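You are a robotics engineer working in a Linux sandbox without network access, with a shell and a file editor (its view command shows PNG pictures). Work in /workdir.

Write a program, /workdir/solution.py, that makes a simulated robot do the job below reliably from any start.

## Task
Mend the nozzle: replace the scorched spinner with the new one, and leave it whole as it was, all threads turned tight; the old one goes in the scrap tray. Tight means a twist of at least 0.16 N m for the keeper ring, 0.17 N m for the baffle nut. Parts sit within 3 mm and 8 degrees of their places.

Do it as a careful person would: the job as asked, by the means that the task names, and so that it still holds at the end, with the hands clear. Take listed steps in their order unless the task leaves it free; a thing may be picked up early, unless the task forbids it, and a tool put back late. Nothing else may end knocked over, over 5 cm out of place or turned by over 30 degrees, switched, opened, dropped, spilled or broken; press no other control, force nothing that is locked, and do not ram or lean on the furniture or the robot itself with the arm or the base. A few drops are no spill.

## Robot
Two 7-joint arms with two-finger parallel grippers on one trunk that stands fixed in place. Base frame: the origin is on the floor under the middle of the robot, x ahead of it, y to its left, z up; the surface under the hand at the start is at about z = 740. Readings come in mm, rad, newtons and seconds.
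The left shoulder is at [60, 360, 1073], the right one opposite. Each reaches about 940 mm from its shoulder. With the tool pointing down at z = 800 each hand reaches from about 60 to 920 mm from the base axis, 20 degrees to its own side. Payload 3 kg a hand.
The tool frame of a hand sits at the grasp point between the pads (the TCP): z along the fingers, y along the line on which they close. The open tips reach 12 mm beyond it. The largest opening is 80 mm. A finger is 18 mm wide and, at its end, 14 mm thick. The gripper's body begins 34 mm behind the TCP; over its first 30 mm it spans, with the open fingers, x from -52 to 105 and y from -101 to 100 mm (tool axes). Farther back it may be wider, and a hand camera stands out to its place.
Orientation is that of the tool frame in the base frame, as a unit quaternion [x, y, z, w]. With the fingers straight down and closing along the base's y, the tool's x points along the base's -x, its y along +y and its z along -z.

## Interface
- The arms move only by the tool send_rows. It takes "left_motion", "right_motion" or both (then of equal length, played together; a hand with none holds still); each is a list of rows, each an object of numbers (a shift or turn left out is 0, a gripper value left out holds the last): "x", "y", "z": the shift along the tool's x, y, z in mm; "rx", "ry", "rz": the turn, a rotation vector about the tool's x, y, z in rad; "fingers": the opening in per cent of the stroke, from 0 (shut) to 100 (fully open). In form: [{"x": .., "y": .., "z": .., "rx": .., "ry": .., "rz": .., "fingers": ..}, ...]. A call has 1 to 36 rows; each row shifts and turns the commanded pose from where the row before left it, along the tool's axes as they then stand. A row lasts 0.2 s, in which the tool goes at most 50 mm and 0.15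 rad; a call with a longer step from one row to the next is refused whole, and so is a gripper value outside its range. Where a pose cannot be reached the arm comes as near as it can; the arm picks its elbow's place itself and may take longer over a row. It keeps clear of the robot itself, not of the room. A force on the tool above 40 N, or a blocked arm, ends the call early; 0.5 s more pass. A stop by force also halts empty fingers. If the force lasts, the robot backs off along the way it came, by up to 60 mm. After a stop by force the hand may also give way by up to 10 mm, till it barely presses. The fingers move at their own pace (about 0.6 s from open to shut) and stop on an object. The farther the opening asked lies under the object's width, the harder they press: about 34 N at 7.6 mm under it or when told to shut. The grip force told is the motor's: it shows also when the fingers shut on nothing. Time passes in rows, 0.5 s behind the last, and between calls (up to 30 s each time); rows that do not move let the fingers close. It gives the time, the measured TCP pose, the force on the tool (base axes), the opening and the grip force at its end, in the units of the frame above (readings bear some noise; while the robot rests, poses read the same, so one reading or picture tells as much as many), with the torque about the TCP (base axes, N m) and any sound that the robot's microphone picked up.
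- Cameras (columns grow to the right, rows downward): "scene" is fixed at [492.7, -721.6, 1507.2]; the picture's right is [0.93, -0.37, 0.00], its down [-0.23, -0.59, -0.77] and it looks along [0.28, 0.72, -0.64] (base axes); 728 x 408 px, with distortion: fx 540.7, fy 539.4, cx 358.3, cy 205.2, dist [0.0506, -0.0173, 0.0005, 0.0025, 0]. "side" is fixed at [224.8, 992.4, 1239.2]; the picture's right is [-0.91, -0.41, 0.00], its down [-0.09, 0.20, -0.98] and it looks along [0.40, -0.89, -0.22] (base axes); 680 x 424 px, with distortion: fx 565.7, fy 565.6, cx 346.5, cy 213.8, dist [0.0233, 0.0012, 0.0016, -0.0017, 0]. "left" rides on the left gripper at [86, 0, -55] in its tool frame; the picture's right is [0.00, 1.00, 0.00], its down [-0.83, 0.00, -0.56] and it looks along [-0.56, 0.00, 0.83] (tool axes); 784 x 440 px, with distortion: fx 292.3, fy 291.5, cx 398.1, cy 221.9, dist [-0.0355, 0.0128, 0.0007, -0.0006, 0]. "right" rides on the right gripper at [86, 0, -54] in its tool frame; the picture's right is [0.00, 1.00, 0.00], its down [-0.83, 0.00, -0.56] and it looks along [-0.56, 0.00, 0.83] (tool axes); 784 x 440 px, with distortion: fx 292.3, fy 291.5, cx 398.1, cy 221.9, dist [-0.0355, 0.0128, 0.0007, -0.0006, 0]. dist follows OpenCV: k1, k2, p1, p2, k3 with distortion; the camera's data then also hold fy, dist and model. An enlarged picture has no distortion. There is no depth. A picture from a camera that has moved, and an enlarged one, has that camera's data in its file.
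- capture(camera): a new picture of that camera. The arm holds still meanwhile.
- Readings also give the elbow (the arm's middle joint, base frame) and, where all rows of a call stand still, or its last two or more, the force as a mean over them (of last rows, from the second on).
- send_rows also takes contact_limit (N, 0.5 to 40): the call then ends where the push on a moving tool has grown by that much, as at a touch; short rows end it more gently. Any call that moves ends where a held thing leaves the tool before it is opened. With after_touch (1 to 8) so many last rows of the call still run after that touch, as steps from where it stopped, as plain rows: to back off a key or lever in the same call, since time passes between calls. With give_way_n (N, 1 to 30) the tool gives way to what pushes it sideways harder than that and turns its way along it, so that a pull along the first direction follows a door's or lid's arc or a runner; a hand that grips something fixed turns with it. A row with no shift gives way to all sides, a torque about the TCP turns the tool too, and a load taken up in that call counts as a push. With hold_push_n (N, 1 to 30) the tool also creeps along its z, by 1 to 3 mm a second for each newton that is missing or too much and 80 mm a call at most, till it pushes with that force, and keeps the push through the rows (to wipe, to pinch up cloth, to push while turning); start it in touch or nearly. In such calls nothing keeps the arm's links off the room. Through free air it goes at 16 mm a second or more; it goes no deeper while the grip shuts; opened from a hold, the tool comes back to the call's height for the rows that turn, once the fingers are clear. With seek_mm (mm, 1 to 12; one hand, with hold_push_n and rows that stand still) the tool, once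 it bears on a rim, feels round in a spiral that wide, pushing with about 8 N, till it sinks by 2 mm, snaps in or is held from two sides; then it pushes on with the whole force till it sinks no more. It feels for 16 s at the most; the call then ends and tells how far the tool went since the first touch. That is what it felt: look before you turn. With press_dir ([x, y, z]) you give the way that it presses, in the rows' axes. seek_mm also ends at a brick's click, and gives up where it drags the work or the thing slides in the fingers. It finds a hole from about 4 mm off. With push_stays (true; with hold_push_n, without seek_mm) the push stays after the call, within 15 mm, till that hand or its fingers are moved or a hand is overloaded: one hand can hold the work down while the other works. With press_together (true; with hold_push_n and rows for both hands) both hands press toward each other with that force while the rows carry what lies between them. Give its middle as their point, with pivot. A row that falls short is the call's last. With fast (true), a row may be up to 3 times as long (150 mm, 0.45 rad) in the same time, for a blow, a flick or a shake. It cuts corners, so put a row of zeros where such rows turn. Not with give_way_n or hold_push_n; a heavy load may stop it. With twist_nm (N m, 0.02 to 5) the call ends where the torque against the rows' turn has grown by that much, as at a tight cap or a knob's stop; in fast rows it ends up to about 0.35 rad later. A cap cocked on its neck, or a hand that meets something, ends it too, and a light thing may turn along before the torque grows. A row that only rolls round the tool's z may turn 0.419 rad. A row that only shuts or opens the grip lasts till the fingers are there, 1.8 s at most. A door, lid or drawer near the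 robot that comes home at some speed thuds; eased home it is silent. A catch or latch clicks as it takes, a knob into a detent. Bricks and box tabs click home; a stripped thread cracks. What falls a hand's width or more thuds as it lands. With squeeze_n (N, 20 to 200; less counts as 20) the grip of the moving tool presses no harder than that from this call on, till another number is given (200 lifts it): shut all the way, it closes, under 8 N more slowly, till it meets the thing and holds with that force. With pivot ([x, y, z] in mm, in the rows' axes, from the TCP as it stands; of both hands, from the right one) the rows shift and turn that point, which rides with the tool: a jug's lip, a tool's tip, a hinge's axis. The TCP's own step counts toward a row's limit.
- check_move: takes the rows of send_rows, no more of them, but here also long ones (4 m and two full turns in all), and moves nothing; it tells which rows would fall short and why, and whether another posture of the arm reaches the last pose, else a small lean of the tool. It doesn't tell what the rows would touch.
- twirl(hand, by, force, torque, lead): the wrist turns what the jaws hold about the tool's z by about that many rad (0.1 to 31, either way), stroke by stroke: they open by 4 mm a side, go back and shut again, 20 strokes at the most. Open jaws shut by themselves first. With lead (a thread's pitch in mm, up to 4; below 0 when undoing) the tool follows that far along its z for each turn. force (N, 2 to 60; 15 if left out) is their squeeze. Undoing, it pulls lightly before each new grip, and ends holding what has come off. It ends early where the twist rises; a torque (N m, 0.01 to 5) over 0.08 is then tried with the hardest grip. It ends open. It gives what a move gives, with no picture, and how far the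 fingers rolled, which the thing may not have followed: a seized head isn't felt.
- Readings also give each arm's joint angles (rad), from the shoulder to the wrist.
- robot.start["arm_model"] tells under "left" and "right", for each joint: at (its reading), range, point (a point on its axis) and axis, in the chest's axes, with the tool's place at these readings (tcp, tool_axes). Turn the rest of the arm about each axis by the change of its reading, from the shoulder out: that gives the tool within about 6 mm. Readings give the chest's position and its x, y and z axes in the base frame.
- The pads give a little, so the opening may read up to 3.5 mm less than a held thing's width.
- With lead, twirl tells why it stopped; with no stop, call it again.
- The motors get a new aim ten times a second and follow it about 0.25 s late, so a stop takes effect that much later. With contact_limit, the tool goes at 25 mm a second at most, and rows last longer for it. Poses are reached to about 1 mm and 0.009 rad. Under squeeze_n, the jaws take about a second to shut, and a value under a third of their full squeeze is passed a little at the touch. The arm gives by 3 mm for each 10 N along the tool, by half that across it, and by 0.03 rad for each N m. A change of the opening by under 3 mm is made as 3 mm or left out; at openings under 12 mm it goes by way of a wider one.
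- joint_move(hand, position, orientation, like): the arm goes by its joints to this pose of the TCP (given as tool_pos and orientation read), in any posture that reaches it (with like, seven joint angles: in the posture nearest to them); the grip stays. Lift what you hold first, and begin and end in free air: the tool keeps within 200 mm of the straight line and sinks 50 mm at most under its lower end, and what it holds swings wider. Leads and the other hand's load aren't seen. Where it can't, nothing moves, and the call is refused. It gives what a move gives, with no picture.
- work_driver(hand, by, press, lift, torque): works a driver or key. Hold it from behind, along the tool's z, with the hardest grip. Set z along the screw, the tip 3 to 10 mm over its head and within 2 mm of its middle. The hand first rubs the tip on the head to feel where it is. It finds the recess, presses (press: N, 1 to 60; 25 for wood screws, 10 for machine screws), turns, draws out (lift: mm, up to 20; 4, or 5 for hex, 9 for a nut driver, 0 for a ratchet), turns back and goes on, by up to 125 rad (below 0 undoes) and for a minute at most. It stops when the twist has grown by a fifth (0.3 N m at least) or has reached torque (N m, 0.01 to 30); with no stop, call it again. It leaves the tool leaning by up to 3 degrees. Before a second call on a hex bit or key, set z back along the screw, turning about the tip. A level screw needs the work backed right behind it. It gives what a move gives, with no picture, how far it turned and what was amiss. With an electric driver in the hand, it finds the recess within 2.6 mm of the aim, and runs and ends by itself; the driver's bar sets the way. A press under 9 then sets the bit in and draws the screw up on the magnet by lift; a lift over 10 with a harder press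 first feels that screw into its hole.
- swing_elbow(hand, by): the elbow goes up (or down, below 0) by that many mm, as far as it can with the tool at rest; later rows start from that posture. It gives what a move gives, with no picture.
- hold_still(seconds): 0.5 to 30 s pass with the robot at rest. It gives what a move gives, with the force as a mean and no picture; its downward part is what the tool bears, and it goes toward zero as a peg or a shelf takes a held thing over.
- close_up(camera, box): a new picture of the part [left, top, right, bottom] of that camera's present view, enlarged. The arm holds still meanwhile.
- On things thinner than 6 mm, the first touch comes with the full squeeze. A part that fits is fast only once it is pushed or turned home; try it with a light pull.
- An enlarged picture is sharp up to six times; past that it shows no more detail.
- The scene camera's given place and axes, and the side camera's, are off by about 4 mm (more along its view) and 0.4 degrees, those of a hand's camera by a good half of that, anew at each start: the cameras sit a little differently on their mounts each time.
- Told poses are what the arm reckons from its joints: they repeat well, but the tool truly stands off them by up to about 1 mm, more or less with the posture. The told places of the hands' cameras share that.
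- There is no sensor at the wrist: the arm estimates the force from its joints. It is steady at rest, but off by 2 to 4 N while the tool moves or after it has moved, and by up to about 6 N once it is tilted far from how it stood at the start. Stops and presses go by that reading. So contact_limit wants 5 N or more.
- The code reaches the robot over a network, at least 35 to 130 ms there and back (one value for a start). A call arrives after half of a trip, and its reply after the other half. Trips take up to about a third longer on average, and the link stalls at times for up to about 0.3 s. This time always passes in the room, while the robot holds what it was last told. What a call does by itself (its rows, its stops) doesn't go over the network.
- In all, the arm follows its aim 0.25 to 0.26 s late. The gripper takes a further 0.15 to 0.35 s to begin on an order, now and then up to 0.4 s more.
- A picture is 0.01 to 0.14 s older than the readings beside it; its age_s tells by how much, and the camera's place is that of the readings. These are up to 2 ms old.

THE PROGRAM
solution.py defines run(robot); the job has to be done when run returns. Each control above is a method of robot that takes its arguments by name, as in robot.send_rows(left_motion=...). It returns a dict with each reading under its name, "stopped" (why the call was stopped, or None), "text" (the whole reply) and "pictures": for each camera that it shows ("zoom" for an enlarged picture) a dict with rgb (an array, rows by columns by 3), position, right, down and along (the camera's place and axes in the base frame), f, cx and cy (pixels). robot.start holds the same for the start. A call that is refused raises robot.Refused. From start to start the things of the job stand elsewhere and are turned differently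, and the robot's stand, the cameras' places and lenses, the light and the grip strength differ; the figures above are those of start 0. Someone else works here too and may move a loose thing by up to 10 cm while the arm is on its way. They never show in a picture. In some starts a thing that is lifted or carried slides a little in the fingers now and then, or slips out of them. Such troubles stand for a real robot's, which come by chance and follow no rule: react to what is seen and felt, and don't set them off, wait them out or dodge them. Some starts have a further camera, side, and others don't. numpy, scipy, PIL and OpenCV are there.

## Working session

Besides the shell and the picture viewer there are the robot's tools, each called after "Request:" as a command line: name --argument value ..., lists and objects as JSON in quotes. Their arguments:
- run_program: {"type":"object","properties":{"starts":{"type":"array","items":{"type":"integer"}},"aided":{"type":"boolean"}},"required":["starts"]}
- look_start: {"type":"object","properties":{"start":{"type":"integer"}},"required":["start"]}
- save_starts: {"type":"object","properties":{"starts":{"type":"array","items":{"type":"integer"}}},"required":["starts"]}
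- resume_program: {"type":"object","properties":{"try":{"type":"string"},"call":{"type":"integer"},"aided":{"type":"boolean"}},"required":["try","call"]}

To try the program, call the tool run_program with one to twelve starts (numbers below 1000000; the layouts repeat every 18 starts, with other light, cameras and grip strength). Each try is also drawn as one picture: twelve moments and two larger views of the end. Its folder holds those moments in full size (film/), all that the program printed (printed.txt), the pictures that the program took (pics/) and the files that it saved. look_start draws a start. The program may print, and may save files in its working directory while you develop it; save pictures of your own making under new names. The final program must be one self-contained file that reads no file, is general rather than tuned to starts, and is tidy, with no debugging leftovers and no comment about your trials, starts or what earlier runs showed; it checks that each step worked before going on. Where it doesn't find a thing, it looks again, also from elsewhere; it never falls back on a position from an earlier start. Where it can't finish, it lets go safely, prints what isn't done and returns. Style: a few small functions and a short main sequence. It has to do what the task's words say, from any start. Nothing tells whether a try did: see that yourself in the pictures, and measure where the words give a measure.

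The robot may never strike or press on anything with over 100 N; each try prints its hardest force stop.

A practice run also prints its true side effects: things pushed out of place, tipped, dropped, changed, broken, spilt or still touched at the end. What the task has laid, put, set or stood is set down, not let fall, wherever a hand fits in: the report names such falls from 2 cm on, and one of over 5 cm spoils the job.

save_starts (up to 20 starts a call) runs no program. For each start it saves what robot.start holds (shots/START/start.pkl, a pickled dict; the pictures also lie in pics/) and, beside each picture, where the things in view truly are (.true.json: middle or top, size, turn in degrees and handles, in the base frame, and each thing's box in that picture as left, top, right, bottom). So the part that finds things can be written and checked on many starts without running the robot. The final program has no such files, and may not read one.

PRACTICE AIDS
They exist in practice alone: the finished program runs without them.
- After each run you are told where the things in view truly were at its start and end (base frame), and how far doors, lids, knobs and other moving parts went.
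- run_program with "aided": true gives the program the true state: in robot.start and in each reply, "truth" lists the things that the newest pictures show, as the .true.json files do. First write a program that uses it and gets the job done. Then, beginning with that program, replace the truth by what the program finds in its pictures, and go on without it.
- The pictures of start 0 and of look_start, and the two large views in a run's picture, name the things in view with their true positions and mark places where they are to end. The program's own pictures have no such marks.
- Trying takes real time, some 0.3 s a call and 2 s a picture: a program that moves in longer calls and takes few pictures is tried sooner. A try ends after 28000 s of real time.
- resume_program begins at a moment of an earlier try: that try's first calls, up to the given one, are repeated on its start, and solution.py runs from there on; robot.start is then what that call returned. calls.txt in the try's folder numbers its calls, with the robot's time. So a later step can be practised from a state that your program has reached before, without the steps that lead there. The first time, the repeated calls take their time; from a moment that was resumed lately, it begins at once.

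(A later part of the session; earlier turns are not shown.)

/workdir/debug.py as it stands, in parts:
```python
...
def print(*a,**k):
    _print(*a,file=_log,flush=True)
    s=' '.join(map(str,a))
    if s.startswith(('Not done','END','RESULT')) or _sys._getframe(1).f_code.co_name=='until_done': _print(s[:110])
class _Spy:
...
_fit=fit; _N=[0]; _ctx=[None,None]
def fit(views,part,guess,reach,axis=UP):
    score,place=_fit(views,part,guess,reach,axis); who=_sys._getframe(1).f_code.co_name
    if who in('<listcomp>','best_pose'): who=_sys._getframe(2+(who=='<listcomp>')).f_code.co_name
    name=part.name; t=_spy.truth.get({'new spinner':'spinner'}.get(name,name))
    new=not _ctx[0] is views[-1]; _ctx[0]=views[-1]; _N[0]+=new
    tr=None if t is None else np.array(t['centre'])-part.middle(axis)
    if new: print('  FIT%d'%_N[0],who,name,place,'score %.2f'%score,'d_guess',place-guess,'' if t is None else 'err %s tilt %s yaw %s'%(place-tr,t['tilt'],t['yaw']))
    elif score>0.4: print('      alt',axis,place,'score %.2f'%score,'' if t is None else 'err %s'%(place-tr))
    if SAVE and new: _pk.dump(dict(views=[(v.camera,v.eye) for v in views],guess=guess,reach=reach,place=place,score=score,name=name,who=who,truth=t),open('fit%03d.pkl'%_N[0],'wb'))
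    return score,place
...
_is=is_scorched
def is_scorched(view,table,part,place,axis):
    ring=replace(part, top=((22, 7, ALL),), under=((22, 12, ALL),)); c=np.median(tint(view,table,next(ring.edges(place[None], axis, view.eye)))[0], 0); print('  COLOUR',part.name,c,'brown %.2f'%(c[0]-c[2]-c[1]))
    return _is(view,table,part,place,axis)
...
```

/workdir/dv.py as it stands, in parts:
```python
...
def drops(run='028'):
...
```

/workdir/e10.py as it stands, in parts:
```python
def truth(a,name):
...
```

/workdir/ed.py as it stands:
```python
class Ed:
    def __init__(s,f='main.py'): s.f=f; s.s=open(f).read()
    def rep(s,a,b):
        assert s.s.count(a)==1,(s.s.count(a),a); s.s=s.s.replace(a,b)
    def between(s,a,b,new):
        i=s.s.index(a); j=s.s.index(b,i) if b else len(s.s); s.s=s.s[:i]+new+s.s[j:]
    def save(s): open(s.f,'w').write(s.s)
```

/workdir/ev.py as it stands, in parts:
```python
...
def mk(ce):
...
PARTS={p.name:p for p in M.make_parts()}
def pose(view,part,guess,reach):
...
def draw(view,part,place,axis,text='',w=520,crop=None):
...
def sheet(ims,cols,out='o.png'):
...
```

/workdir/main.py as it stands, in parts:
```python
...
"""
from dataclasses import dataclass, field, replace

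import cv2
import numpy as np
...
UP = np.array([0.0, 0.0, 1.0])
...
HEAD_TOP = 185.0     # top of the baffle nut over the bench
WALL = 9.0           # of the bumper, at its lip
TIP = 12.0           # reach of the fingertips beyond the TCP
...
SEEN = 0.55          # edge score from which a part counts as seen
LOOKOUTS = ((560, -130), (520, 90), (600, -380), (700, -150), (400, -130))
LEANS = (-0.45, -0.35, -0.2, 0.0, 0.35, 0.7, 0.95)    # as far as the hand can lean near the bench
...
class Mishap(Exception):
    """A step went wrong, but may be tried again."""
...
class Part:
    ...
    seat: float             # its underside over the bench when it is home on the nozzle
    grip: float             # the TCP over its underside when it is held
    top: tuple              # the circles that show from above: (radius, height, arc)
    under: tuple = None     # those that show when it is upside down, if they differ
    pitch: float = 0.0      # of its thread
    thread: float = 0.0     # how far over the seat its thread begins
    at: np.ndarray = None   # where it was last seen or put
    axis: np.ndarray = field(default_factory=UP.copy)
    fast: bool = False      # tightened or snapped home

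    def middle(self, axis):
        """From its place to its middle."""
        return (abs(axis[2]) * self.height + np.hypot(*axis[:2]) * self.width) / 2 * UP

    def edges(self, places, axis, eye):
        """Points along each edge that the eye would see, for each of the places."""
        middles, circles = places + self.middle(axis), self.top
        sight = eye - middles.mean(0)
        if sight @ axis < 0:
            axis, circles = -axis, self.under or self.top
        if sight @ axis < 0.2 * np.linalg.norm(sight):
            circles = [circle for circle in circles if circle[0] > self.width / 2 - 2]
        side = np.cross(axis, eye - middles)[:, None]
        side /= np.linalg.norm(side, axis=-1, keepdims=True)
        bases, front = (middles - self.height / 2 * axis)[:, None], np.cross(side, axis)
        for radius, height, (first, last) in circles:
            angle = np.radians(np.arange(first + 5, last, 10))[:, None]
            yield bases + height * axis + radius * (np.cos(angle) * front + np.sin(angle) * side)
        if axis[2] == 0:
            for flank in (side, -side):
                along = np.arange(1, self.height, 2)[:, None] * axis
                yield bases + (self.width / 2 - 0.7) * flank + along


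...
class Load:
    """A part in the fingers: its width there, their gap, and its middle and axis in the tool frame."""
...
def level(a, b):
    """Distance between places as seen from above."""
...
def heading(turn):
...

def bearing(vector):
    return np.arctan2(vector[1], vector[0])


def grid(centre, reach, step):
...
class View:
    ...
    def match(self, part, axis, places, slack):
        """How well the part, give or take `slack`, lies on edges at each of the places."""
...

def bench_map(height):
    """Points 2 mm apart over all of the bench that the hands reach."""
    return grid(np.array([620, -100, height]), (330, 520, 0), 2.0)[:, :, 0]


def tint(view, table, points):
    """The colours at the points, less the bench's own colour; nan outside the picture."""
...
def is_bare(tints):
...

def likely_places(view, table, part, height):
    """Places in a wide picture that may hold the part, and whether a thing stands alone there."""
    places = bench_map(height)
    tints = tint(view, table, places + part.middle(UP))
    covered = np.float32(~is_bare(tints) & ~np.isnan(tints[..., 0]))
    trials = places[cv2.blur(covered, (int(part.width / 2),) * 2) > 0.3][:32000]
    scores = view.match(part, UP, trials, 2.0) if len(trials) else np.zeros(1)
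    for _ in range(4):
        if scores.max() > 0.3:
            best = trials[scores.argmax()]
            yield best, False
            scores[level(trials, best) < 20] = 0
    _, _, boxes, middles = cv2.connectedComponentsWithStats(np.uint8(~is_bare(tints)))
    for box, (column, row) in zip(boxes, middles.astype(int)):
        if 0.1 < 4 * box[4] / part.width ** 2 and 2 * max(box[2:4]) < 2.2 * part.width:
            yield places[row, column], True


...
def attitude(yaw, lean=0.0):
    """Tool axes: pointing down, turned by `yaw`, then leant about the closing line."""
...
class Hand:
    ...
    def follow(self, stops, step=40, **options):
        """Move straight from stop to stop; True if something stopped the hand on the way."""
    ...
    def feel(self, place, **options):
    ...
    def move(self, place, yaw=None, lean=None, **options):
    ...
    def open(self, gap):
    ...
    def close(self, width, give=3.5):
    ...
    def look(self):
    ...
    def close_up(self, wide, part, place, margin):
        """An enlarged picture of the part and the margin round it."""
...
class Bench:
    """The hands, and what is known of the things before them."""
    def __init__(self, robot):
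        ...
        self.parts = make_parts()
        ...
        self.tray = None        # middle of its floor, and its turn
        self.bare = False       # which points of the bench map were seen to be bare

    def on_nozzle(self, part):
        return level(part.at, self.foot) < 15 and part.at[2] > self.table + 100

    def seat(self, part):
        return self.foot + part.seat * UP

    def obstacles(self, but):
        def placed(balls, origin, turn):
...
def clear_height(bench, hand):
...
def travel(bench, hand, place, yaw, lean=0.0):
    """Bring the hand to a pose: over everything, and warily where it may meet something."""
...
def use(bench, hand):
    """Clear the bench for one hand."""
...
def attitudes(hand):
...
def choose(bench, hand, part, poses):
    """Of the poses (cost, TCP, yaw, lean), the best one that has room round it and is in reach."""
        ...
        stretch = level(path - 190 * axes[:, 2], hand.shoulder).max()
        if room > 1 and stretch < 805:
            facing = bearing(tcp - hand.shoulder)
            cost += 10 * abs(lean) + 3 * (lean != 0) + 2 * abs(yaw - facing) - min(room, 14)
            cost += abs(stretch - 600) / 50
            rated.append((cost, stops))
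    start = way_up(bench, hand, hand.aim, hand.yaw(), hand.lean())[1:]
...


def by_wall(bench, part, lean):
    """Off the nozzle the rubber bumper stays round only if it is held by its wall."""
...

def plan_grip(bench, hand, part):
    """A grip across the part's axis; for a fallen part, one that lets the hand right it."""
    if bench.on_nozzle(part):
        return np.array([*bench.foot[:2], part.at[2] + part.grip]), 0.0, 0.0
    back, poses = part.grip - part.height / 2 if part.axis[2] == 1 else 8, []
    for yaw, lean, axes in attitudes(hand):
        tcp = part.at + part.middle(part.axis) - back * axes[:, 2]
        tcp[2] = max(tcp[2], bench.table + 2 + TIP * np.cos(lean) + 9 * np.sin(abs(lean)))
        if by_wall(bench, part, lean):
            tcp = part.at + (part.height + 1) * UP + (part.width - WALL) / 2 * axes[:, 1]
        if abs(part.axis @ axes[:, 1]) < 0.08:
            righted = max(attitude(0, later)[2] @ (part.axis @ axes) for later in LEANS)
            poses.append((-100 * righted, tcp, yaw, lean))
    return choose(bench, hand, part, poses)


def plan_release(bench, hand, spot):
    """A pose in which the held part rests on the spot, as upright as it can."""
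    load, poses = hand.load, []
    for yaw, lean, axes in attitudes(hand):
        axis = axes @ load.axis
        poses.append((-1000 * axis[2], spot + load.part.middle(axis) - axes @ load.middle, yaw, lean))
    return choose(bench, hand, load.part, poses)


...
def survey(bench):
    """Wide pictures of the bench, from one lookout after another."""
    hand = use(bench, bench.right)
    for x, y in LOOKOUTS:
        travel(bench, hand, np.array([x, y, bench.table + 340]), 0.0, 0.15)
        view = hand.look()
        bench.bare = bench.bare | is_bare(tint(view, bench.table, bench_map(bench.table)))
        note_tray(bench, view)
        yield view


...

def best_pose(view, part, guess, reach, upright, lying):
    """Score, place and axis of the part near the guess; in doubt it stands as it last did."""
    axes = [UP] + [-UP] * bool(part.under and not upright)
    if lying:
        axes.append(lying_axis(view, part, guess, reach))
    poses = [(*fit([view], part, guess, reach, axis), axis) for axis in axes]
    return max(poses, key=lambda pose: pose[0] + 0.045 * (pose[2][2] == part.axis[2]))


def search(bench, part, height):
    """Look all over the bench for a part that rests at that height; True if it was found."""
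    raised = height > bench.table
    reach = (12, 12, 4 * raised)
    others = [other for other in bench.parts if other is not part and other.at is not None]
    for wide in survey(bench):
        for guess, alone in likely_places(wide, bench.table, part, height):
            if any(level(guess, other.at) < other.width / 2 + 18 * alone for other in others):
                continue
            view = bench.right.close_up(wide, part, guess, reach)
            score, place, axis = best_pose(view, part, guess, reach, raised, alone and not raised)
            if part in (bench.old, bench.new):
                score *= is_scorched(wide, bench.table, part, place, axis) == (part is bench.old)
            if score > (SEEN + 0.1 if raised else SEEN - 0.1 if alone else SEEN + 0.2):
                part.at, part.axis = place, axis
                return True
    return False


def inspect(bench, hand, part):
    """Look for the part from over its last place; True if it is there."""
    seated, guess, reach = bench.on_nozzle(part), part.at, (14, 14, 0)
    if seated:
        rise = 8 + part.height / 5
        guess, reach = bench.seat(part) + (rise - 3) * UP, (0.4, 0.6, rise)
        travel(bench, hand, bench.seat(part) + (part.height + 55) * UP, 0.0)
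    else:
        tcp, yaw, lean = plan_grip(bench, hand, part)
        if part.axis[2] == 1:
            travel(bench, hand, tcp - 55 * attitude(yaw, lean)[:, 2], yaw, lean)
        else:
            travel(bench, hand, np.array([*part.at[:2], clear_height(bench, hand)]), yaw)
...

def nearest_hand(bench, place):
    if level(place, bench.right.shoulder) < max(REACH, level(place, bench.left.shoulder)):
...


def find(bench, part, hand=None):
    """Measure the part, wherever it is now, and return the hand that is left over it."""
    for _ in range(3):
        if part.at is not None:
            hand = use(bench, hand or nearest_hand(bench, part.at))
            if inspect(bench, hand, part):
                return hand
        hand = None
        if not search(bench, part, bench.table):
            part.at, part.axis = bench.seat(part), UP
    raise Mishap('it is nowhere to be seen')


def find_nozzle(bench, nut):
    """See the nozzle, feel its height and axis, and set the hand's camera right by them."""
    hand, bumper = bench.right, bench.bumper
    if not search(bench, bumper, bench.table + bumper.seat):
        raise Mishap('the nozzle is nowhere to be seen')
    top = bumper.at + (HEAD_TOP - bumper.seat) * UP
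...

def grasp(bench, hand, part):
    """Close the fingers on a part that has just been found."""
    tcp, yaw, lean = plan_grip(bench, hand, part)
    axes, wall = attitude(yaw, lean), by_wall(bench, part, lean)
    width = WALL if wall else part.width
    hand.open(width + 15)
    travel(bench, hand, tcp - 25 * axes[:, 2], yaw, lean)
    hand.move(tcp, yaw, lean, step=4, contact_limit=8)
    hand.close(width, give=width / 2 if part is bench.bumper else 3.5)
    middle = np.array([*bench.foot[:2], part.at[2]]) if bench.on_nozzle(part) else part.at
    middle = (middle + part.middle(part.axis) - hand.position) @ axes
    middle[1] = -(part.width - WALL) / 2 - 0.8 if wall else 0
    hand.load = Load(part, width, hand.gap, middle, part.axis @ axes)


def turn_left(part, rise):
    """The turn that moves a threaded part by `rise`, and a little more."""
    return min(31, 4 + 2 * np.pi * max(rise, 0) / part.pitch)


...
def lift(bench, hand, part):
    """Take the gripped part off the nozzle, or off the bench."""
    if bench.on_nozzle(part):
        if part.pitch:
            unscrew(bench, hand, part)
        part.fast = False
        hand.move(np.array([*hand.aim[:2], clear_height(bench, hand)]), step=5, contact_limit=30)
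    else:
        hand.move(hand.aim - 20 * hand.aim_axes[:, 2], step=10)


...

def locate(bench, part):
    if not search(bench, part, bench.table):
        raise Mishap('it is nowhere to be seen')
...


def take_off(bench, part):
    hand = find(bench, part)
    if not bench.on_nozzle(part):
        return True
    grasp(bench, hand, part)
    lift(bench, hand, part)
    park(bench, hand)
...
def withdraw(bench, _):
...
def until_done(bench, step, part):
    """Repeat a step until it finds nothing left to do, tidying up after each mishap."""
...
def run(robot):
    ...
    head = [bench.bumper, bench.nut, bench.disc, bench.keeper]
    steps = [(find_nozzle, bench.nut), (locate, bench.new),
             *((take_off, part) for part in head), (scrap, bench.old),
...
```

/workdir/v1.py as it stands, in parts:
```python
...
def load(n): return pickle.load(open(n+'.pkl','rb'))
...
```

View /workdir/o.png

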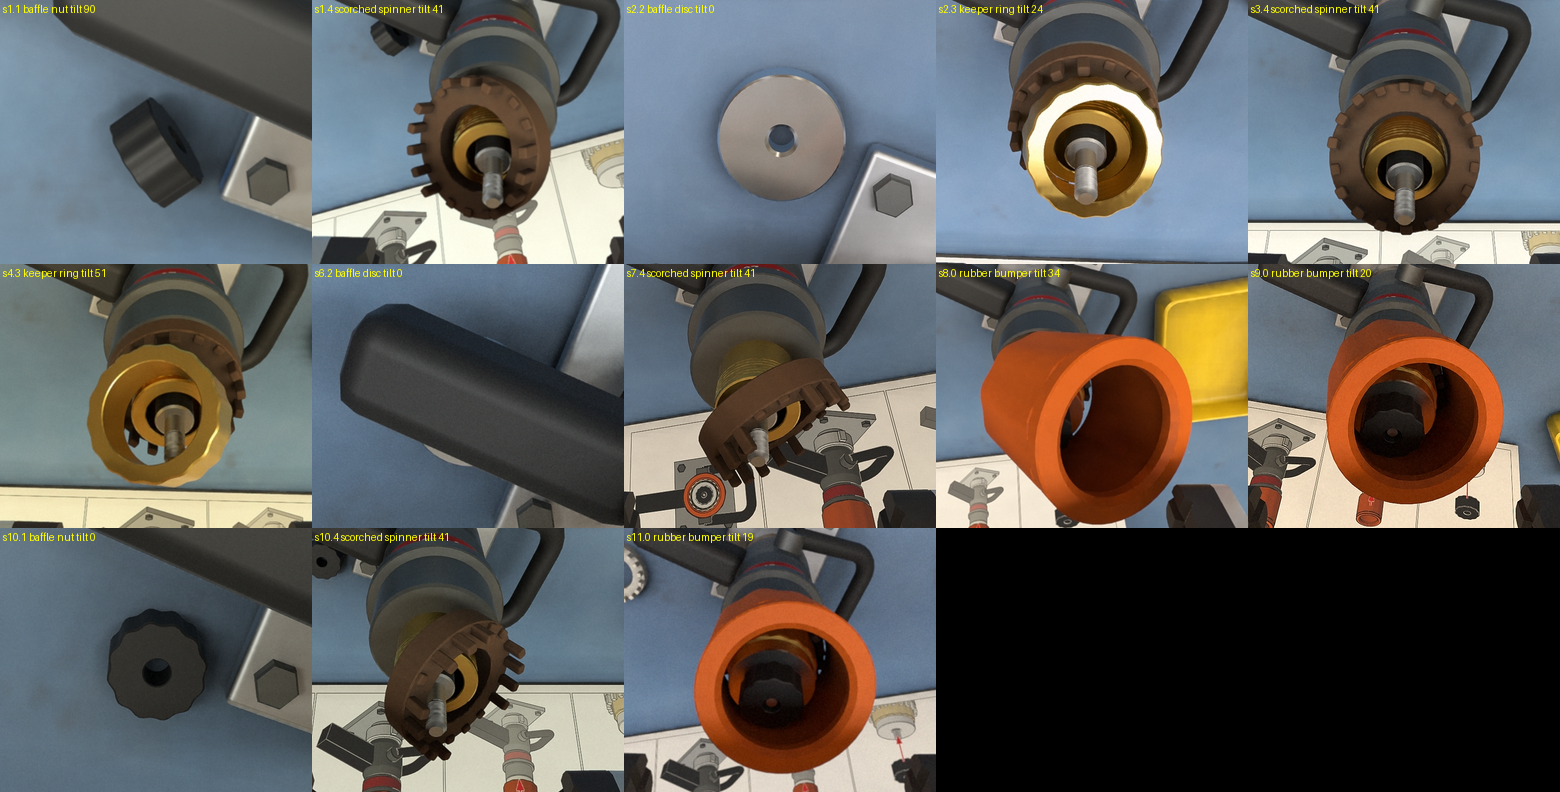

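```bash
cd /workdir && cat > t15.py <<'E'
from dv import *
import time
def direction(tilt,turn): return np.round(np.cos(tilt),9)*UP+np.sin(tilt)*M.heading(turn)
def best_axis(view,part,guess,reach,tilts,step=2.5):
    places=M.grid(guess,reach,step).reshape(-1,3)
    axes=[direction(t,u) for t in np.radians(tilts) for u in np.linspace(0,2*np.pi,int(30*np.sin(t))+3)[1:]]
    rated=[]
    for a in axes:
        s=view.match(part,a,places+part.middle(UP)-part.middle(a),step); rated.append((s.max(),places[s.argmax()],a))
    rated.sort(key=lambda r:-r[0]); out=[]
    for s,c,a in rated[:6]:
        for turn,st in ((0.1,1.2),(0.05,0.8),(0.025,0.5)):
            pl=M.grid(c,(2*st,)*3,st).reshape(-1,3); pl=pl[(np.abs(pl-guess)<=np.add(reach,0.01)).all(1)]
            u=np.cross(a,[0.6,0.8,0.01]); u/=np.linalg.norm(u); v=np.cross(a,u); R=[]
            for i in(-1,0,1):
                for j in(-1,0,1):
                    b=a+turn*(i*u+j*v); b/=np.linalg.norm(b); sc=view.match(part,b,pl+part.middle(UP)-part.middle(b),st); R.append((sc.max(),pl[sc.argmax()],b))
            s,c,a=max(R,key=lambda r:r[0])
        out.append((s,c+part.middle(UP)-part.middle(a),a))
    return max(out,key=lambda r:r[0])
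if __name__=='__main__':
    ims=[]
    cs=[(D['tag'],mk(D['near'][0]),PARTS[D['name']],D['t'],D['foot']) for D in drops() if D['t']['centre'][2]>840]
    d=pickle.load(open('runs/027_start107/fit084.pkl','rb')); cs.append(('107',mk(d['views'][0]),PARTS[d['name']],d['truth'],np.array([760.2,-40.7,740.5])))
    for tag,v,p,t,foot in cs:
        t0=time.time(); hi=M.HEAD_TOP+6-p.height/2; lo=p.seat
        g=foot+(hi+lo)/2*UP
        s,pl,a=best_axis(v,p,g,(15,15,(hi-lo)/2),range(0,61,12))
        rise=8+p.height/5; s0,p0=M.fit([v],p,foot+(p.seat+rise-3)*UP,(0.4,0.6,rise))
        print(tag,'%-16s'%p.name,'tilt',t['tilt'],'est %.0f'%np.degrees(np.arccos(a[2])),'score %.2f upright %.2f'%(s,s0),'err',pl+p.middle(a)-t['centre'],'%.1fs'%(time.time()-t0))
        if t['tilt']>3: ims.append(draw(v,p,pl,a,'%s %.2f'%(tag,s),w=260))
    sheet(ims,5)
E
python3 t15.py
```

```text
s0.4 scorched spinner tilt 0 est 41 score 0.65 upright 0.59 err [14.6 10.4 32. ] 1.4s
s1.3 keeper ring      tilt 0 est 3 score 0.80 upright 0.76 err [ 0.6 -0.8 -1.3] 1.7s
s1.4 scorched spinner tilt 41 est 43 score 0.80 upright 0.21 err [ 0.1 -0.5 -2. ] 1.4s
s2.0 rubber bumper    tilt 0 est 0 score 0.76 upright 0.83 err [-0.6  0.5  0. ] 2.0s
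s2.3 keeper ring      tilt 24 est 25 score 0.99 upright 0.29 err [ 0.1 -0.2 -0.1] 1.7s
s3.0 rubber bumper    tilt 0 est 1 score 0.75 upright 0.81 err [ 0.6 -0.6  0.1] 2.0s
s3.1 baffle nut       tilt 0 est 3 score 1.00 upright 0.85 err [ 1.9 -0.1 -1. ] 0.9s
s3.3 keeper ring      tilt 0 est 0 score 0.89 upright 0.83 err [-0.6 -0.4 -1.5] 1.9s
s3.4 scorched spinner tilt 41 est 50 score 0.87 upright 0.44 err [-0.4 -0.1  1. ] 1.4s
s4.2 baffle disc      tilt 0 est 46 score 0.84 upright 0.67 err [15.3 13.7 11. ] 1.3s
s4.3 keeper ring      tilt 51 est 54 score 0.78 upright 0.31 err [ 1.8 -0.1  0.3] 1.8s
s5.2 baffle disc      tilt 0 est 1 score 0.80 upright 0.84 err [-0.5  0.1  0.9] 1.3s
s5.3 keeper ring      tilt 0 est 0 score 0.88 upright 0.82 err [-0.1  0.1 -0.6] 1.9s
s5.4 scorched spinner tilt 0 est 45 score 0.77 upright 0.61 err [-0.7 -9.9 41.2] 1.6s
s6.0 rubber bumper    tilt 0 est 1 score 0.77 upright 0.78 err [ 0.7 -0.8 -0.3] 1.9s
s7.3 keeper ring      tilt 0 est 0 score 0.88 upright 0.84 err [0.3 0.2 0.2] 1.8s
s7.4 scorched spinner tilt 41 est 46 score 0.71 upright 0.33 err [  5.4  -1.1 -10.2] 1.6s
s8.0 rubber bumper    tilt 34 est 33 score 0.84 upright 0.18 err [-0.5  0.3 -0.4] 1.9s
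s9.0 rubber bumper    tilt 20 est 21 score 0.86 upright 0.20 err [-0.1 -0.1  0.1] 2.0s
s10.0 rubber bumper    tilt 0 est 0 score 0.72 upright 0.75 err [-0.2 -0.4  0.3] 2.1s
s10.4 scorched spinner tilt 41 est 28 score 0.45 upright 0.28 err [-13.2  -6.1 -14.3] 1.6s
s11.0 rubber bumper    tilt 19 est 19 score 0.81 upright 0.31 err [1.1 0.5 1.2] 2.1s
107 keeper ring      tilt 25 est 25 score 0.93 upright 0.25 err [-0.1 -0.4  1. ] 2.1s
```

View /workdir/o.png

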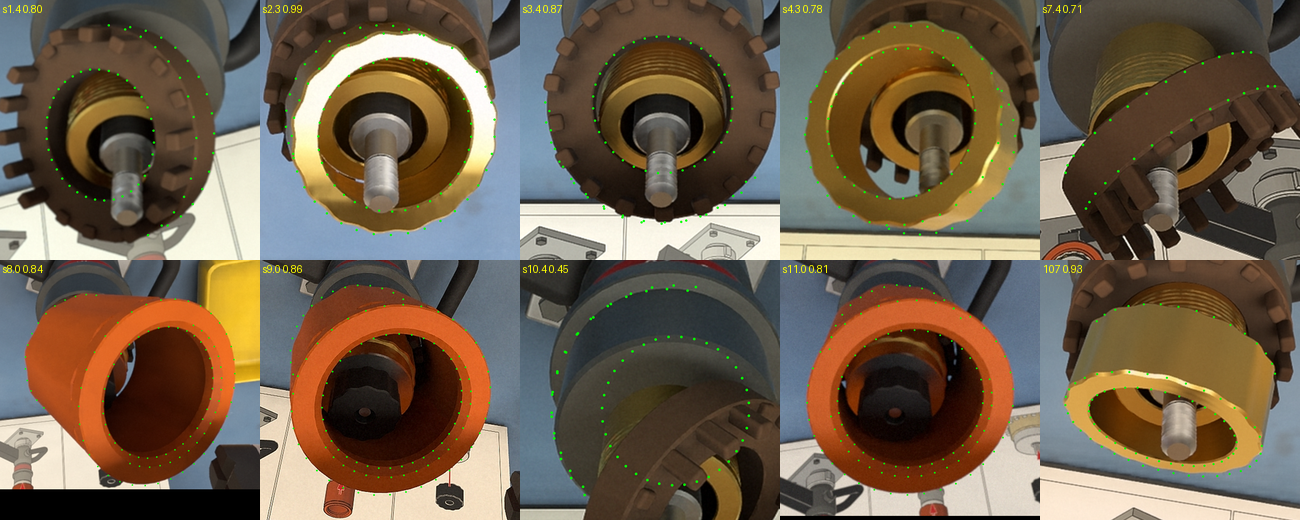

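```bash
cd /workdir && cat > t16.py <<'E'
from dv import *
def hidden(eye,points,balls):
    ray=points-eye; ray/=np.linalg.norm(ray,axis=-1,keepdims=True)
    return np.any([np.linalg.norm(np.cross(ray,b[:3]-eye),axis=-1)<b[3] for b in balls],0)
def changed(view,before,table,part,balls):
    pts=M.bench_map(table)+part.middle(UP)
    now=M.tint(view,table,pts); d=np.abs(now-M.tint(before,table,pts)).max(-1)
    return np.float32((d>0.25)&~M.is_bare(now)&~hidden(view.eye,pts,balls)),pts
ims=[]
for D in drops():
    t=D['t']; p=PARTS[D['name']]
    if t['centre'][2]>840 or M.level(t['centre'],[620,-100,0])>600: continue
    balls=[[*(D['foot']+150*UP),45]]
    for n,(at,ax) in D['at'].items():
        if at is not None and n!=p.name: q=PARTS[n]; balls.append([*(at+q.middle(UP)),np.hypot(q.width,q.height)/2+3])
    line=''
    for k,(o,r) in enumerate(zip(D['views'],D['ref']['views'])):
        m,pts=changed(mk(o['wide']),mk(r['wide']),D['table'],p,np.array(balls))
        s=cv2.GaussianBlur(m,(0,0),p.width/6); out=[]
        for _ in range(3):
            if s.max()<0.2: break
            b=pts.reshape(-1,3)[s.argmax()]; out.append('%.2f/%.0f'%(s.max(),M.level(b,np.array(t['centre'])))); s[M.level(pts,b)<p.width]=0
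        line+=' | '+' '.join(out)
        if k==0: ims.append(Image.fromarray(np.uint8(255*m[::-1,::-1])).convert('RGB').resize((260,165)))
    print('%-6s'%D['tag'],p.name[-6:],'t%3d'%t['tilt'],line)
sheet(ims,6)
E
python3 t16.py
```

```text
s0.0   bumper t 90  | 1.00/153 1.00/708 1.00/168 | 1.00/925 1.00/374 0.99/896 | 1.00/76 0.99/18 0.86/74 | 0.91/55 0.88/4 0.38/67 | 1.00/81 1.00/912 1.00/717
s0.1   le nut t180  | 0.94/246 0.91/362 0.91/272 | 0.96/466 0.96/324 0.95/212 | 0.93/294 0.91/315 0.90/339 | 0.61/1 0.35/215 0.34/259 | 0.97/223 0.94/247 0.93/199
s0.2   e disc t  0  | 0.65/1 0.51/473 0.41/510 | 0.69/2 0.52/712 0.46/725 | 0.71/4 0.29/258 0.28/120 | 0.66/4 0.25/401 0.23/503 | 0.71/4 0.59/491 0.48/494
s0.3   r ring t 90  | 0.67/713 0.67/595 0.66/580 | 0.77/590 0.68/533 0.63/831 | 0.63/651 0.53/601 0.51/562 | 0.26/548 0.26/532 0.25/572 | 0.75/540 0.74/572 0.64/579
s1.0   bumper t  0  | 1.00/842 1.00/797 0.99/502 | 1.00/1053 0.99/611 0.99/668 | 1.00/641 0.98/446 0.96/557 |  | 1.00/476 1.00/1018 1.00/762
s1.1   le nut t 90  | 0.91/320 0.91/347 0.89/229 | 0.95/257 0.95/280 0.94/418 | 0.91/286 0.89/278 0.88/264 | 0.55/2 | 0.96/256 0.93/224 0.92/203
s1.2   e disc t178  | 0.50/352 0.50/333 0.40/420 | 0.51/550 0.47/524 0.44/487 | 0.43/356 0.37/314 0.35/535 |  | 0.46/299 0.40/253 0.37/434
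s2.2   e disc t  0  | 0.56/403 0.51/362 0.43/445 | 0.48/6 0.40/573 0.34/588 | 0.67/1 0.33/337 0.31/474 | 0.65/1 | 0.64/1 0.38/232 0.36/329
s3.2   e disc t  0  | 0.55/4 0.47/279 0.38/270 | 0.65/2 0.52/402 0.47/372 | 0.27/295 0.25/267 0.24/330 | 0.65/2 0.25/276 0.23/259 | 0.69/2 0.43/312 0.43/256
s4.0   bumper t 90  | 1.00/565 1.00/282 1.00/521 | 1.00/803 1.00/379 0.99/272 | 0.99/353 0.99/365 0.95/278 | 0.86/4 | 1.00/390 1.00/460 1.00/109
s5.0   bumper t  0  | 0.99/547 0.99/516 0.98/489 | 0.99/742 0.99/676 0.98/611 | 0.99/458 0.98/618 0.95/460 |  | 1.00/642 1.00/683 1.00/383
s6.2   e disc t  0  | 0.55/209 0.38/9 0.34/269 | 0.64/1 0.51/195 0.47/411 | 0.34/226 0.34/466 0.33/443 |  | 0.67/3 0.47/237 0.46/154
s6.3   r ring t  0  | 0.70/203 0.68/147 0.67/4 | 0.77/1 0.74/180 0.67/158 | 0.69/5 0.61/125 0.60/417 | 0.77/3 0.24/335 0.22/323 | 0.83/3 0.75/160 0.67/198
s6.4   pinner t  0  | 0.98/505 0.98/216 0.96/170 | 0.98/275 0.96/237 0.96/291 | 1.00/743 0.93/702 0.91/329 | 0.74/34 0.53/13 0.44/69 | 0.98/462 0.98/28 0.94/680
s7.2   e disc t  0  | 0.65/3 0.41/329 0.33/395 | 0.64/401 0.60/3 0.58/362 | 0.58/5 0.33/304 0.31/275 | 0.64/1 | 0.68/1 0.43/302 0.36/313
s10.1  le nut t  0  | 1.00/380 1.00/358 1.00/336 | 0.98/568 0.96/512 0.96/292 | 0.91/347 0.91/432 0.90/268 | 0.60/2 0.27/425 0.26/344 | 0.98/266 0.96/285 0.96/281
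s10.2  e disc t180  | 0.67/384 0.46/323 0.42/349 | 0.49/287 0.47/328 0.41/442 | 0.44/6 0.41/390 0.31/347 | 0.24/356 0.23/4 | 0.67/1 0.64/287 0.57/315
```

```bash
cd /workdir && cat > t17.py <<'E'
from dv import *
ims=[]
for D in drops():
    if D['tag'] in('s0.1','s10.1'):
        o,r=D['views'][0],D['ref']['views'][0]; print(o['wide'][1],r['wide'][1],o['wide'][0]['along'],r['wide'][0]['along'])
        a,b=mk(o['wide']),mk(r['wide']); pts=M.bench_map(D['table']+6)
        A,B=M.tint(a,D['table'],pts),M.tint(b,D['table'],pts)
        for X in (B,A): ims.append(Image.fromarray(np.uint8(np.clip(np.nan_to_num(X)*100+128,0,255))[::-1,::-1]))
        ims.append(Image.fromarray(np.uint8(np.clip(np.nan_to_num(np.abs(A-B))*500,0,255))[::-1,::-1]))
sheet(ims,3)
E
python3 t17.py
```

```text
[ 483.81 -130.8  1145.6 ] [ 484.91 -130.   1147.7 ] [ 0.44 -0.   -0.9 ] [ 0.43 -0.   -0.9 ]
[ 484.75 -132.1  1145.67] [ 484.26 -131.49 1146.36] [ 0.43 -0.   -0.9 ] [ 0.43  0.   -0.9 ]
```

View /workdir/o.png

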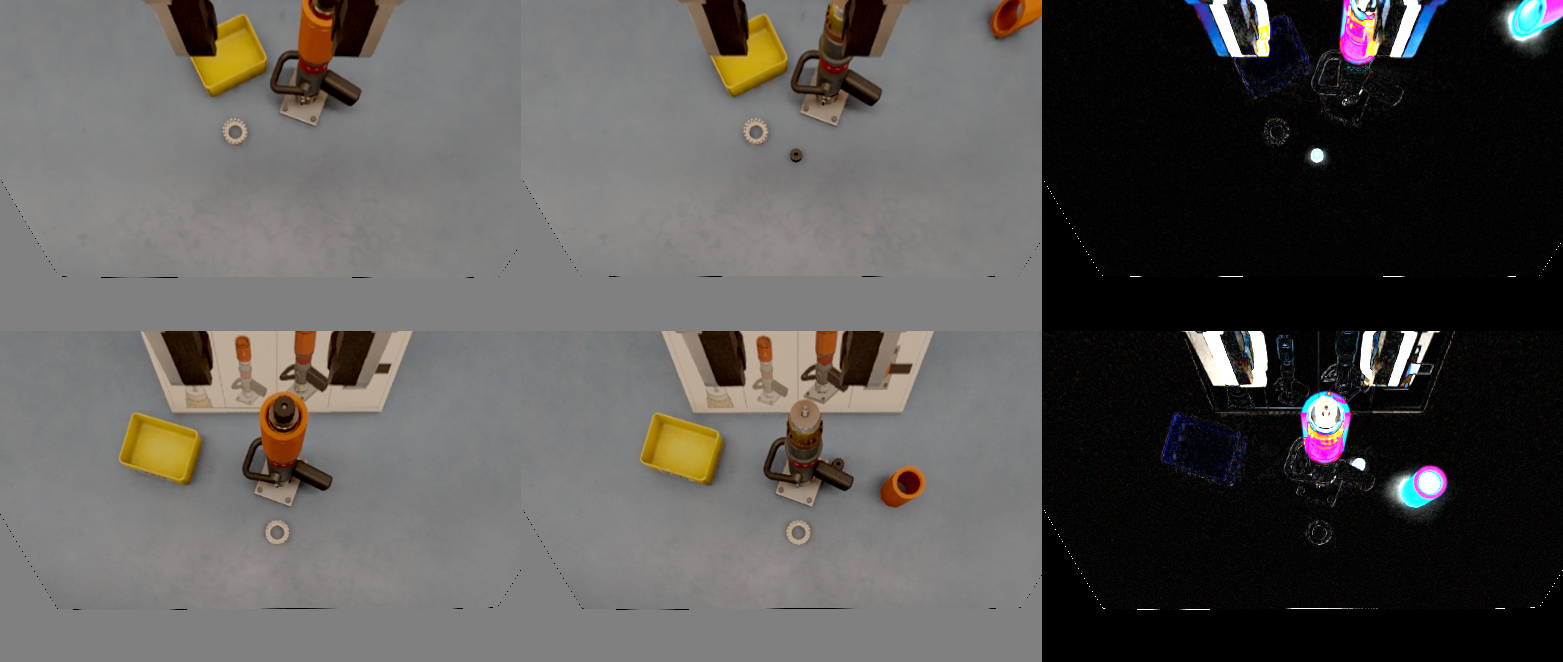

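```bash
cd /workdir && grep -h "search new spinner \[" runs/027_start*/printed.txt runs/028_start*/log.txt | sed -e 's/.*score \([0-9.]*\).*err \(\[[^]]*\]\).*/\1 \2/' | cut -c1-40 | sort | tr '\n' ';'
```

```text
0.14 [ 145.15 -478.6  -139.3 ];0.30 [-167.55  -38.55 -139.3 ];0.33 [  -4.4   -5.8 -139.3];0.33 [-139.4   -71.45 -139.3 ];0.33 [-158.  -101.4 -139.3];0.54 [  89.45   36.4  -139.3 ];0.96 [ 0.85 -0.25  0.  ];0.97 [-0.45  0.75 -0.3 ];0.98 [ 0.4  -0.55  1.5 ];1.01 [0.4  0.85 0.7 ];1.01 [0.4 0.  0.4];1.01 [1.4 0.  0.7];1.02 [-0.15 -0.15  0.  ];1.02 [1.   0.75 0.2 ];1.03 [ 1.15 -2.    0.3 ];1.03 [-1.   0.   0.2];1.04 [ 0.4  -1.25  0.4 ];1.04 [-1.    0.75  0.2 ];1.04 [-1.15 -2.15  0.  ];1.04 [-1.85  1.6   0.1 ];1.04 [0.25 0.   0.7 ];1.05 [-0.15  0.    0.3 ];1.06 [ 0.4   0.85 -0.2 ];1.06 [ 1.25 -0.85  0.8 ];1.06 [-1.85  1.4   0.1 ];1.07 [-0.15 -0.6   0.1 ];1.07 [-0.4  -1.75  0.1 ];1.07 [0.15 0.   0.4 ];1.08 [-1.45  1.75  0.2 ];1.09 [-1.   0.   0.5];1.09 [0.15 0.   0.  ];1.10 [-0.25 -1.25  0.3 ];
```

```bash
cd /workdir && python3 - <<'E'
from ed import Ed
e=Ed()
e.rep("""    fast: bool = False      # tightened or snapped home
""","""    fast: bool = False      # tightened or snapped home
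    tried: list = field(default_factory=list)    # (yaw, lean) of the grips that missed it
""")
e.rep("        if axis[2] == 0:\n            for flank","        if abs(axis[2]) < 0.5:\n            for flank")
e.between("def fit(views","def bench_map",'''def peak(views, part, axis, places, slack):
    """The best score at any of the places, and that place."""
    scores = np.mean([view.match(part, axis, places, slack) for view in views], 0)
    return scores.max(), places[scores.argmax()]


def fit(views, part, guess, reach, axis=UP):
    """The score and the place where the part fits best, within `reach` (x, y, z) of the guess."""
    best, near = np.asarray(guess), reach
    for step in (1.0, 0.4, 0.15):
        places = grid(best, near, step).reshape(-1, 3)
        places = places[(np.abs(places - guess) <= np.add(reach, 0.01)).all(1)]
        score, best = peak(views, part, axis, places, step)
        near = np.minimum(reach, 2.5 * step)
    return score, best


def fit_tilted(views, part, guess, reach, tilts, turns):
    """Score, place and axis of the part, tilted near one of the tilts toward one of the turns."""
    for step in (2.5, 1.0):
        places = grid(guess, reach, step).reshape(-1, 3)
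        poses = [(*peak(views, part, tilted(tilt, turn), places, step), tilt, turn)
                 for tilt in tilts for turn in turns]
        _, guess, tilt, turn = max(poses, key=lambda pose: pose[0])
        tilts, turns = tilt + (tilts - tilts.mean()) / 3, turn + np.linspace(-0.2, 0.2, 11)
        reach = np.minimum(reach, 3)
    return (*fit(views, part, guess, reach, tilted(tilt, turn)), tilted(tilt, turn))


''')
e.rep('''def bearing(vector):''','''def tilted(tilt, turn):
    return round(np.cos(tilt), 9) * UP + np.sin(tilt) * heading(turn)


def bearing(vector):''')
e.between("def likely_places","def is_scorched",'''def summits(places, scores, apart):
    for _ in range(3):
        if scores.max() > 0.3:
            best = places[scores.argmax()]
            yield best
            scores = np.where(level(places, best) < apart, 0, scores)


def likely_places(view, table, part, height):
    """Places in a wide picture that may hold the part upright."""
    places = bench_map(height)
    tints = tint(view, table, places + part.middle(UP))
    covered = np.float32(~is_bare(tints) & ~np.isnan(tints[..., 0]))
    trials = places[cv2.blur(covered, (int(part.width / 2),) * 2) > 0.3][:32000]
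    return summits(trials, view.match(part, UP, trials, 2.0), 20) if len(trials) else []


def changed_places(view, before, table, part, known):
    """Places where something has come to lie since the picture before, but for the known balls."""
    places = bench_map(table)
    points = places + part.middle(UP)
    tints = tint(view, table, points)
    fresh = ~is_bare(tints) & (np.abs(tints - tint(before, table, points)).max(-1) > 0.25)
    sight = (points - view.eye) / np.linalg.norm(points - view.eye, axis=-1, keepdims=True)
    for middle, radius in known:
        fresh &= np.linalg.norm(np.cross(sight, middle - view.eye), axis=-1) > radius
    density = cv2.GaussianBlur(np.float32(fresh), (0, 0), part.width / 6)
    return summits(places.reshape(-1, 3), density.ravel(), part.width)


''')
e.rep('''        self.bare = False       # which points of the bench map were seen to be bare

    def on_nozzle(self, part):
        return level(part.at, self.foot) < 15 and part.at[2] > self.table + 100
''','''        self.bare = False       # which points of the bench map were seen to be bare
        self.before = []        # the pictures from the lookouts before anything was moved

    def on_nozzle(self, part):
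        return part.at[2] > self.table + 100

    def cocked(self, part):
        return self.on_nozzle(part) and part.axis[2] < 1
''')
e.rep('''        if room > 1 and stretch < 805:
            facing = bearing(tcp - hand.shoulder)
            cost += 10 * abs(lean) + 3 * (lean != 0) + 2 * abs(yaw - facing) - min(room, 14)
            cost += abs(stretch - 600) / 50
''','''        if room > -6 and stretch < 805:
            facing = bearing(tcp - hand.shoulder)
            cost += 10 * abs(lean) + 3 * (lean != 0) + 2 * abs(yaw - facing) + abs(stretch - 600) / 50
            cost += 200 - 20 * room if room < 1 else -min(room, 14)
''')
e.between("def plan_grip","def plan_release",'''def plan_grip(bench, hand, part):
    """A grip across the part's axis that lets the hand right it; if there is no room, by its faces."""
    middle, back = part.at + part.middle(part.axis), part.grip - part.height / 2
    if bench.on_nozzle(part):
        yaw = (bearing(part.axis) + np.pi / 2) % np.pi - np.pi / 2
        return middle + back * part.axis[2] * UP, yaw, 0.0
    poses = []
    for yaw, lean, axes in attitudes(hand):
        tcp = middle - (back if part.axis[2] == 1 else 8) * axes[:, 2]
        tcp[2] = max(tcp[2], bench.table + 2 + TIP * np.cos(lean) + 9 * np.sin(abs(lean)))
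        if by_wall(bench, part, lean):
            tcp = part.at + (part.height + 1) * UP + (part.width - WALL) / 2 * axes[:, 1]
        skew = abs(part.axis @ axes[:, 1])
        cost = 150 * sum(np.hypot(yaw - y, lean - l) < 0.4 for y, l in part.tried)
        if skew < 0.08:
            righted = max(attitude(0, later)[2] @ (part.axis @ axes) for later in LEANS)
            poses.append((cost - 100 * righted, tcp, yaw, lean))
        elif skew > 0.75:
            poses.append((cost + 220 - 100 * skew, tcp, yaw, lean))
    return choose(bench, hand, part, poses)


''')
e.rep('''    hand = use(bench, bench.right)
    for x, y in LOOKOUTS:
        travel(bench, hand, np.array([x, y, bench.table + 340]), 0.0, 0.15)
''','''    hand = use(bench, bench.right)
    for x, y in LOOKOUTS:
        travel(bench, hand, np.array([x, y, bench.table + 340]), 0.0, 0.15)
        if hand.gap < 78:
            hand.open(80)
''')
e.between("def best_pose","def nearest_hand",'''def best_pose(view, part, guess, reach, upright, lying):
    """Score, place and axis of the part near the guess; in doubt it rests as it last did."""
    axes = [UP] + [-UP] * bool(part.under and not upright)
    poses = [(*fit([view], part, guess, reach, axis), axis) for axis in axes]
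    if lying:
        turns = bearing(part.axis) + np.radians(range(-180, 180, 10) if part.axis[2] else range(-70, 71, 10))
        poses.append(fit_tilted([view], part, guess, reach, np.radians([90]), turns))
    return max(poses, key=lambda pose: pose[0] + 0.045 * (pose[2][2] == part.axis[2]))


def search(bench, part, height):
    """Look all over the bench for a part that rests at that height; True if it was found."""
    raised = height > bench.table
    reach = (14, 14, 4 * raised)
    known = [(other.at + other.middle(other.axis), np.hypot(other.width, other.height) / 2 + 3)
             for other in bench.parts if other is not part and other.at is not None]
    for wide, before in zip_longest(survey(bench), bench.before):
        guesses = [(place, False) for place in likely_places(wide, bench.table, part, height)
                   if all(level(place, middle) > radius for middle, radius in known)]
        if before and not raised:
            head = [(bench.foot + up * UP, 42) for up in (125, 165)]
            guesses += [(place, True) for place in changed_places(wide, before, bench.table, part, known + head)]
        found = []
        for guess, fresh in guesses:
            view = bench.right.close_up(wide, part, guess, reach)
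            score, place, axis = best_pose(view, part, guess, reach, raised, fresh)
            if part in (bench.old, bench.new):
                score *= is_scorched(wide, bench.table, part, place, axis) == (part is bench.old)
            found.append((score - SEEN - (0.1 if raised else -0.1 if fresh else 0.25), place, axis))
        margin, place, axis = max(found, key=lambda pose: pose[0], default=(0, None, None))
        if margin > 0:
            part.at, part.axis = place, axis
            return True
    return False


def look_round(bench, part):
    """See from three sides whether the part has fallen onto the nozzle, and how it sits there."""
    hand, views = use(bench, bench.right), []
    guess, reach = bench.seat(part) + 14 * UP, (15, 15, 20)
    for yaw in (1.0, 0.0, -1.0):
        travel(bench, hand, bench.foot + (HEAD_TOP + 65) * UP, yaw)
        views.append(hand.close_up(hand.look(), part, guess, 15))
    score, place, axis = fit_tilted(views, part, guess, reach, np.radians(range(12, 61, 12)),
                                    np.radians(range(0, 360, 20)))
    if score < max(SEEN - 0.15, fit(views, part, guess, (1, 1, 20))[0] + 0.1):
        place, axis = bench.seat(part), UP
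    part.at, part.axis = place, axis


def inspect(bench, hand, part):
    """Look for the part from over its last place; True if it is there."""
    seated, guess, reach = bench.on_nozzle(part), part.at, (14, 14, 0)
    if seated:
        rise = 8 + part.height / 5
        guess, reach = bench.seat(part) + (rise - 3) * UP, (0.4, 0.6, rise)
        travel(bench, hand, bench.seat(part) + (part.height + 55) * UP, 0.0)
    else:
        tcp, yaw, lean = plan_grip(bench, hand, part)
        if part.axis[2] == 1:
            travel(bench, hand, tcp - 55 * attitude(yaw, lean)[:, 2], yaw, lean)
        else:
            travel(bench, hand, np.array([*part.at[:2], clear_height(bench, hand)]), yaw)
    view = hand.close_up(hand.look(), part, guess, reach)
    score, place, axis = best_pose(view, part, guess, reach, seated, part.axis[2] == 0)
    if score < SEEN - (0.1 if seated or axis[2] == 0 else 0):
        return False
    part.at, part.axis = np.array([*bench.foot[:2], place[2]]) if seated else place, axis
    return True


''')
e.between("def find(bench","def find_nozzle",'''def find(bench, part, hand=None):
    """Measure the part, wherever it is now, and return the hand that is to take it."""
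    for _ in range(3):
        if part.at is not None and not bench.cocked(part):
            hand = use(bench, hand or nearest_hand(bench, part.at))
            if inspect(bench, hand, part):
                return hand
        hand, last = None, part.at
        if not search(bench, part, bench.table):
            look_round(bench, part)
            if bench.cocked(part):
                return bench.right
        elif last is not None and level(last, part.at) < 5:
            return use(bench, nearest_hand(bench, part.at))
    raise Mishap('it is nowhere to be seen')


''')
e.between("def grasp(","def turn_left",'''def grasp(bench, hand, part):
    """Close the fingers on a part that has just been found."""
    tcp, yaw, lean = plan_grip(bench, hand, part)
    axes, wall = attitude(yaw, lean), by_wall(bench, part, lean)
    axis, width = part.axis @ axes, WALL if wall else part.width
    part.tried.append((yaw, lean))
    hand.open(width + 15)
    travel(bench, hand, tcp - 55 * axes[:, 2], yaw, lean)
    if hand.follow([(tcp, yaw, lean)], step=4, contact_limit=8) and np.linalg.norm(hand.position - tcp) > 6:
        raise Mishap('the fingers met something')
    if abs(axis[1]) > 0.5:
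        axis, width = np.array([0, np.sign(axis[1]), 0]), part.height
    hand.close(width, give=width / 2 if part is bench.bumper else 3.5)
    middle = (part.at + part.middle(part.axis) - hand.position) @ axes
    middle[1] = -(part.width - WALL) / 2 - 0.8 if wall else 0
    hand.load, part.tried = Load(part, width, hand.gap, middle, axis), []


''')
e.rep("        if part.pitch:\n            unscrew","        if part.pitch and not bench.cocked(part):\n            unscrew")
e.rep('''def locate(bench, part):
    if not search''','''def take_stock(bench, part):
    bench.before = list(survey(bench))
    if not search''')
e.rep("(locate, bench.new)","(take_stock, bench.new)")
e.rep("    if not bench.on_nozzle(part):\n        grasp(bench, hand, part)\n        lift(bench, hand, part)\n        ready","    if not bench.on_nozzle(part) or bench.cocked(part):\n        grasp(bench, hand, part)\n        lift(bench, hand, part)\n        ready")
e.rep("from dataclasses import dataclass, field, replace\n","from dataclasses import dataclass, field, replace\nfrom itertools import zip_longest\n")
e.save()
E
grep -n "locate" debug.py h5.py | cut -c1-80; sed -i 's/locate/take_stock/g' debug.py h5.py; python3 -c "import main"
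```

```text
debug.py:44:        print('%s%s'%('' if f.__name__ in('take_off','scrap','put_on
debug.py:50:for _n in 'locate take_off scrap put_on find_nozzle search grasp lif
h5.py:27:    until_done(b,find_nozzle,b.nut); until_done(b,locate,b.new); shoot(
```

```bash
cd /workdir && python3 - <<'E'
from ed import Ed
e=Ed()
e.rep('''        hand.move(np.array([*hand.aim[:2], clear_height(bench, hand)]), step=5, contact_limit=30)
''','''        if hand.feel(np.array([*hand.aim[:2], clear_height(bench, hand)]), step=5, contact_limit=30):
            hand.open(part.width + 12)
            raise Mishap('it does not come off')
''')
e.save()
e=Ed('debug.py')
e.rep("who in('<listcomp>','best_pose'): who=_sys._getframe(2+(who=='<listcomp>')).f_code.co_name","True:\n        k=1\n        while who in('<listcomp>','best_pose','fit_tilted'): k+=1; who=_sys._getframe(k).f_code.co_name")
e.rep("find_nozzle search grasp","find_nozzle search look_round grasp")
e.save()
E
cat > h6.py <<'E'

class Gone(Exception): pass
def tn(n): return {'new spinner':'spinner'}.get(n,n)
_done=set(); _lift=lift; _insert=insert
RADII={'rubber bumper':[3,5,8,12],'baffle nut':[3,4,35,45],'baffle disc':[6,8,35,45],'keeper ring':[10,12,14,45],'scorched spinner':[4,8,12,45],'new spinner':[4,8,12,45]}
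def drop(b,h,p,tag):
    if (p.name,tag) in _done: return
    _done.add((p.name,tag))
    if rng.random()>0.6: return
    r=rng.choice(RADII[p.name]); a=rng.uniform(0,6.28)
    goal=np.array([*b.foot[:2],clear_height(b,h)])+r*heading(a)-(attitude(0)@h.load.middle)*[1,1,0]
    travel(b,h,goal,0.0); h.open(p.width+12 if p is not b.bumper else 80); p.at=None; h.move(h.aim+30*UP); h.open(0)
    t=None
    for cam in('scene','right'):
        _spy.capture(camera=cam); t=t or _spy.truth.get(tn(p.name))
    d=t and Rotation.from_euler('z',-b.handle).apply(np.array(t['centre'])-b.foot).round(0)
    print('RESULT',tag,p.name[-6:],'r%d'%r,'->',d,t and t['tilt'],'#%d'%_spy.n)
    if t and t['centre'][2]<700: raise Gone
    raise Mishap('test drop')
def lift(b,h,p):
    on=b.on_nozzle(p); _lift(b,h,p)
    if on: drop(b,h,p,'off')
def insert(b,h,p):
    drop(b,h,p,'on'); return _insert(b,h,p)
def run(robot):
    global _spy,rng
    _spy=_Spy(robot); b=Bench(_spy)
    rng=np.random.default_rng(int(abs(robot.start['right_tool_pos'][0])*10+abs(robot.start['left_tool_pos'][1])*1000)+SEED)
    head=[b.bumper,b.nut,b.disc,b.keeper]; gone=[]
    for step,p in [(find_nozzle,b.nut),(take_stock,b.new),*((take_off,p) for p in head),(scrap,b.old),*((put_on,p) for p in [b.new,*head[::-1]])]:
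        if p in gone: continue
        try:
            if not until_done(b,step,p): print('RESULT FAILED',step.__name__,p.name); break
        except Gone: gone.append(p)
    withdraw(b,None); print('END')
SEED=1
E
sed -i "s/    if s.startswith(('Not done','END','RESULT')) or _sys._getframe(1).f_code.co_name=='until_done'/    if s.startswith(('Not done','END','RESULT')) or _sys._getframe(1).f_code.co_name=='until_done' and 'test drop' not in s/" debug.py
cat main.py debug.py h6.py > solution.py; python3 -c "import solution"; rm -f log.txt
```

```text
(no output)
```

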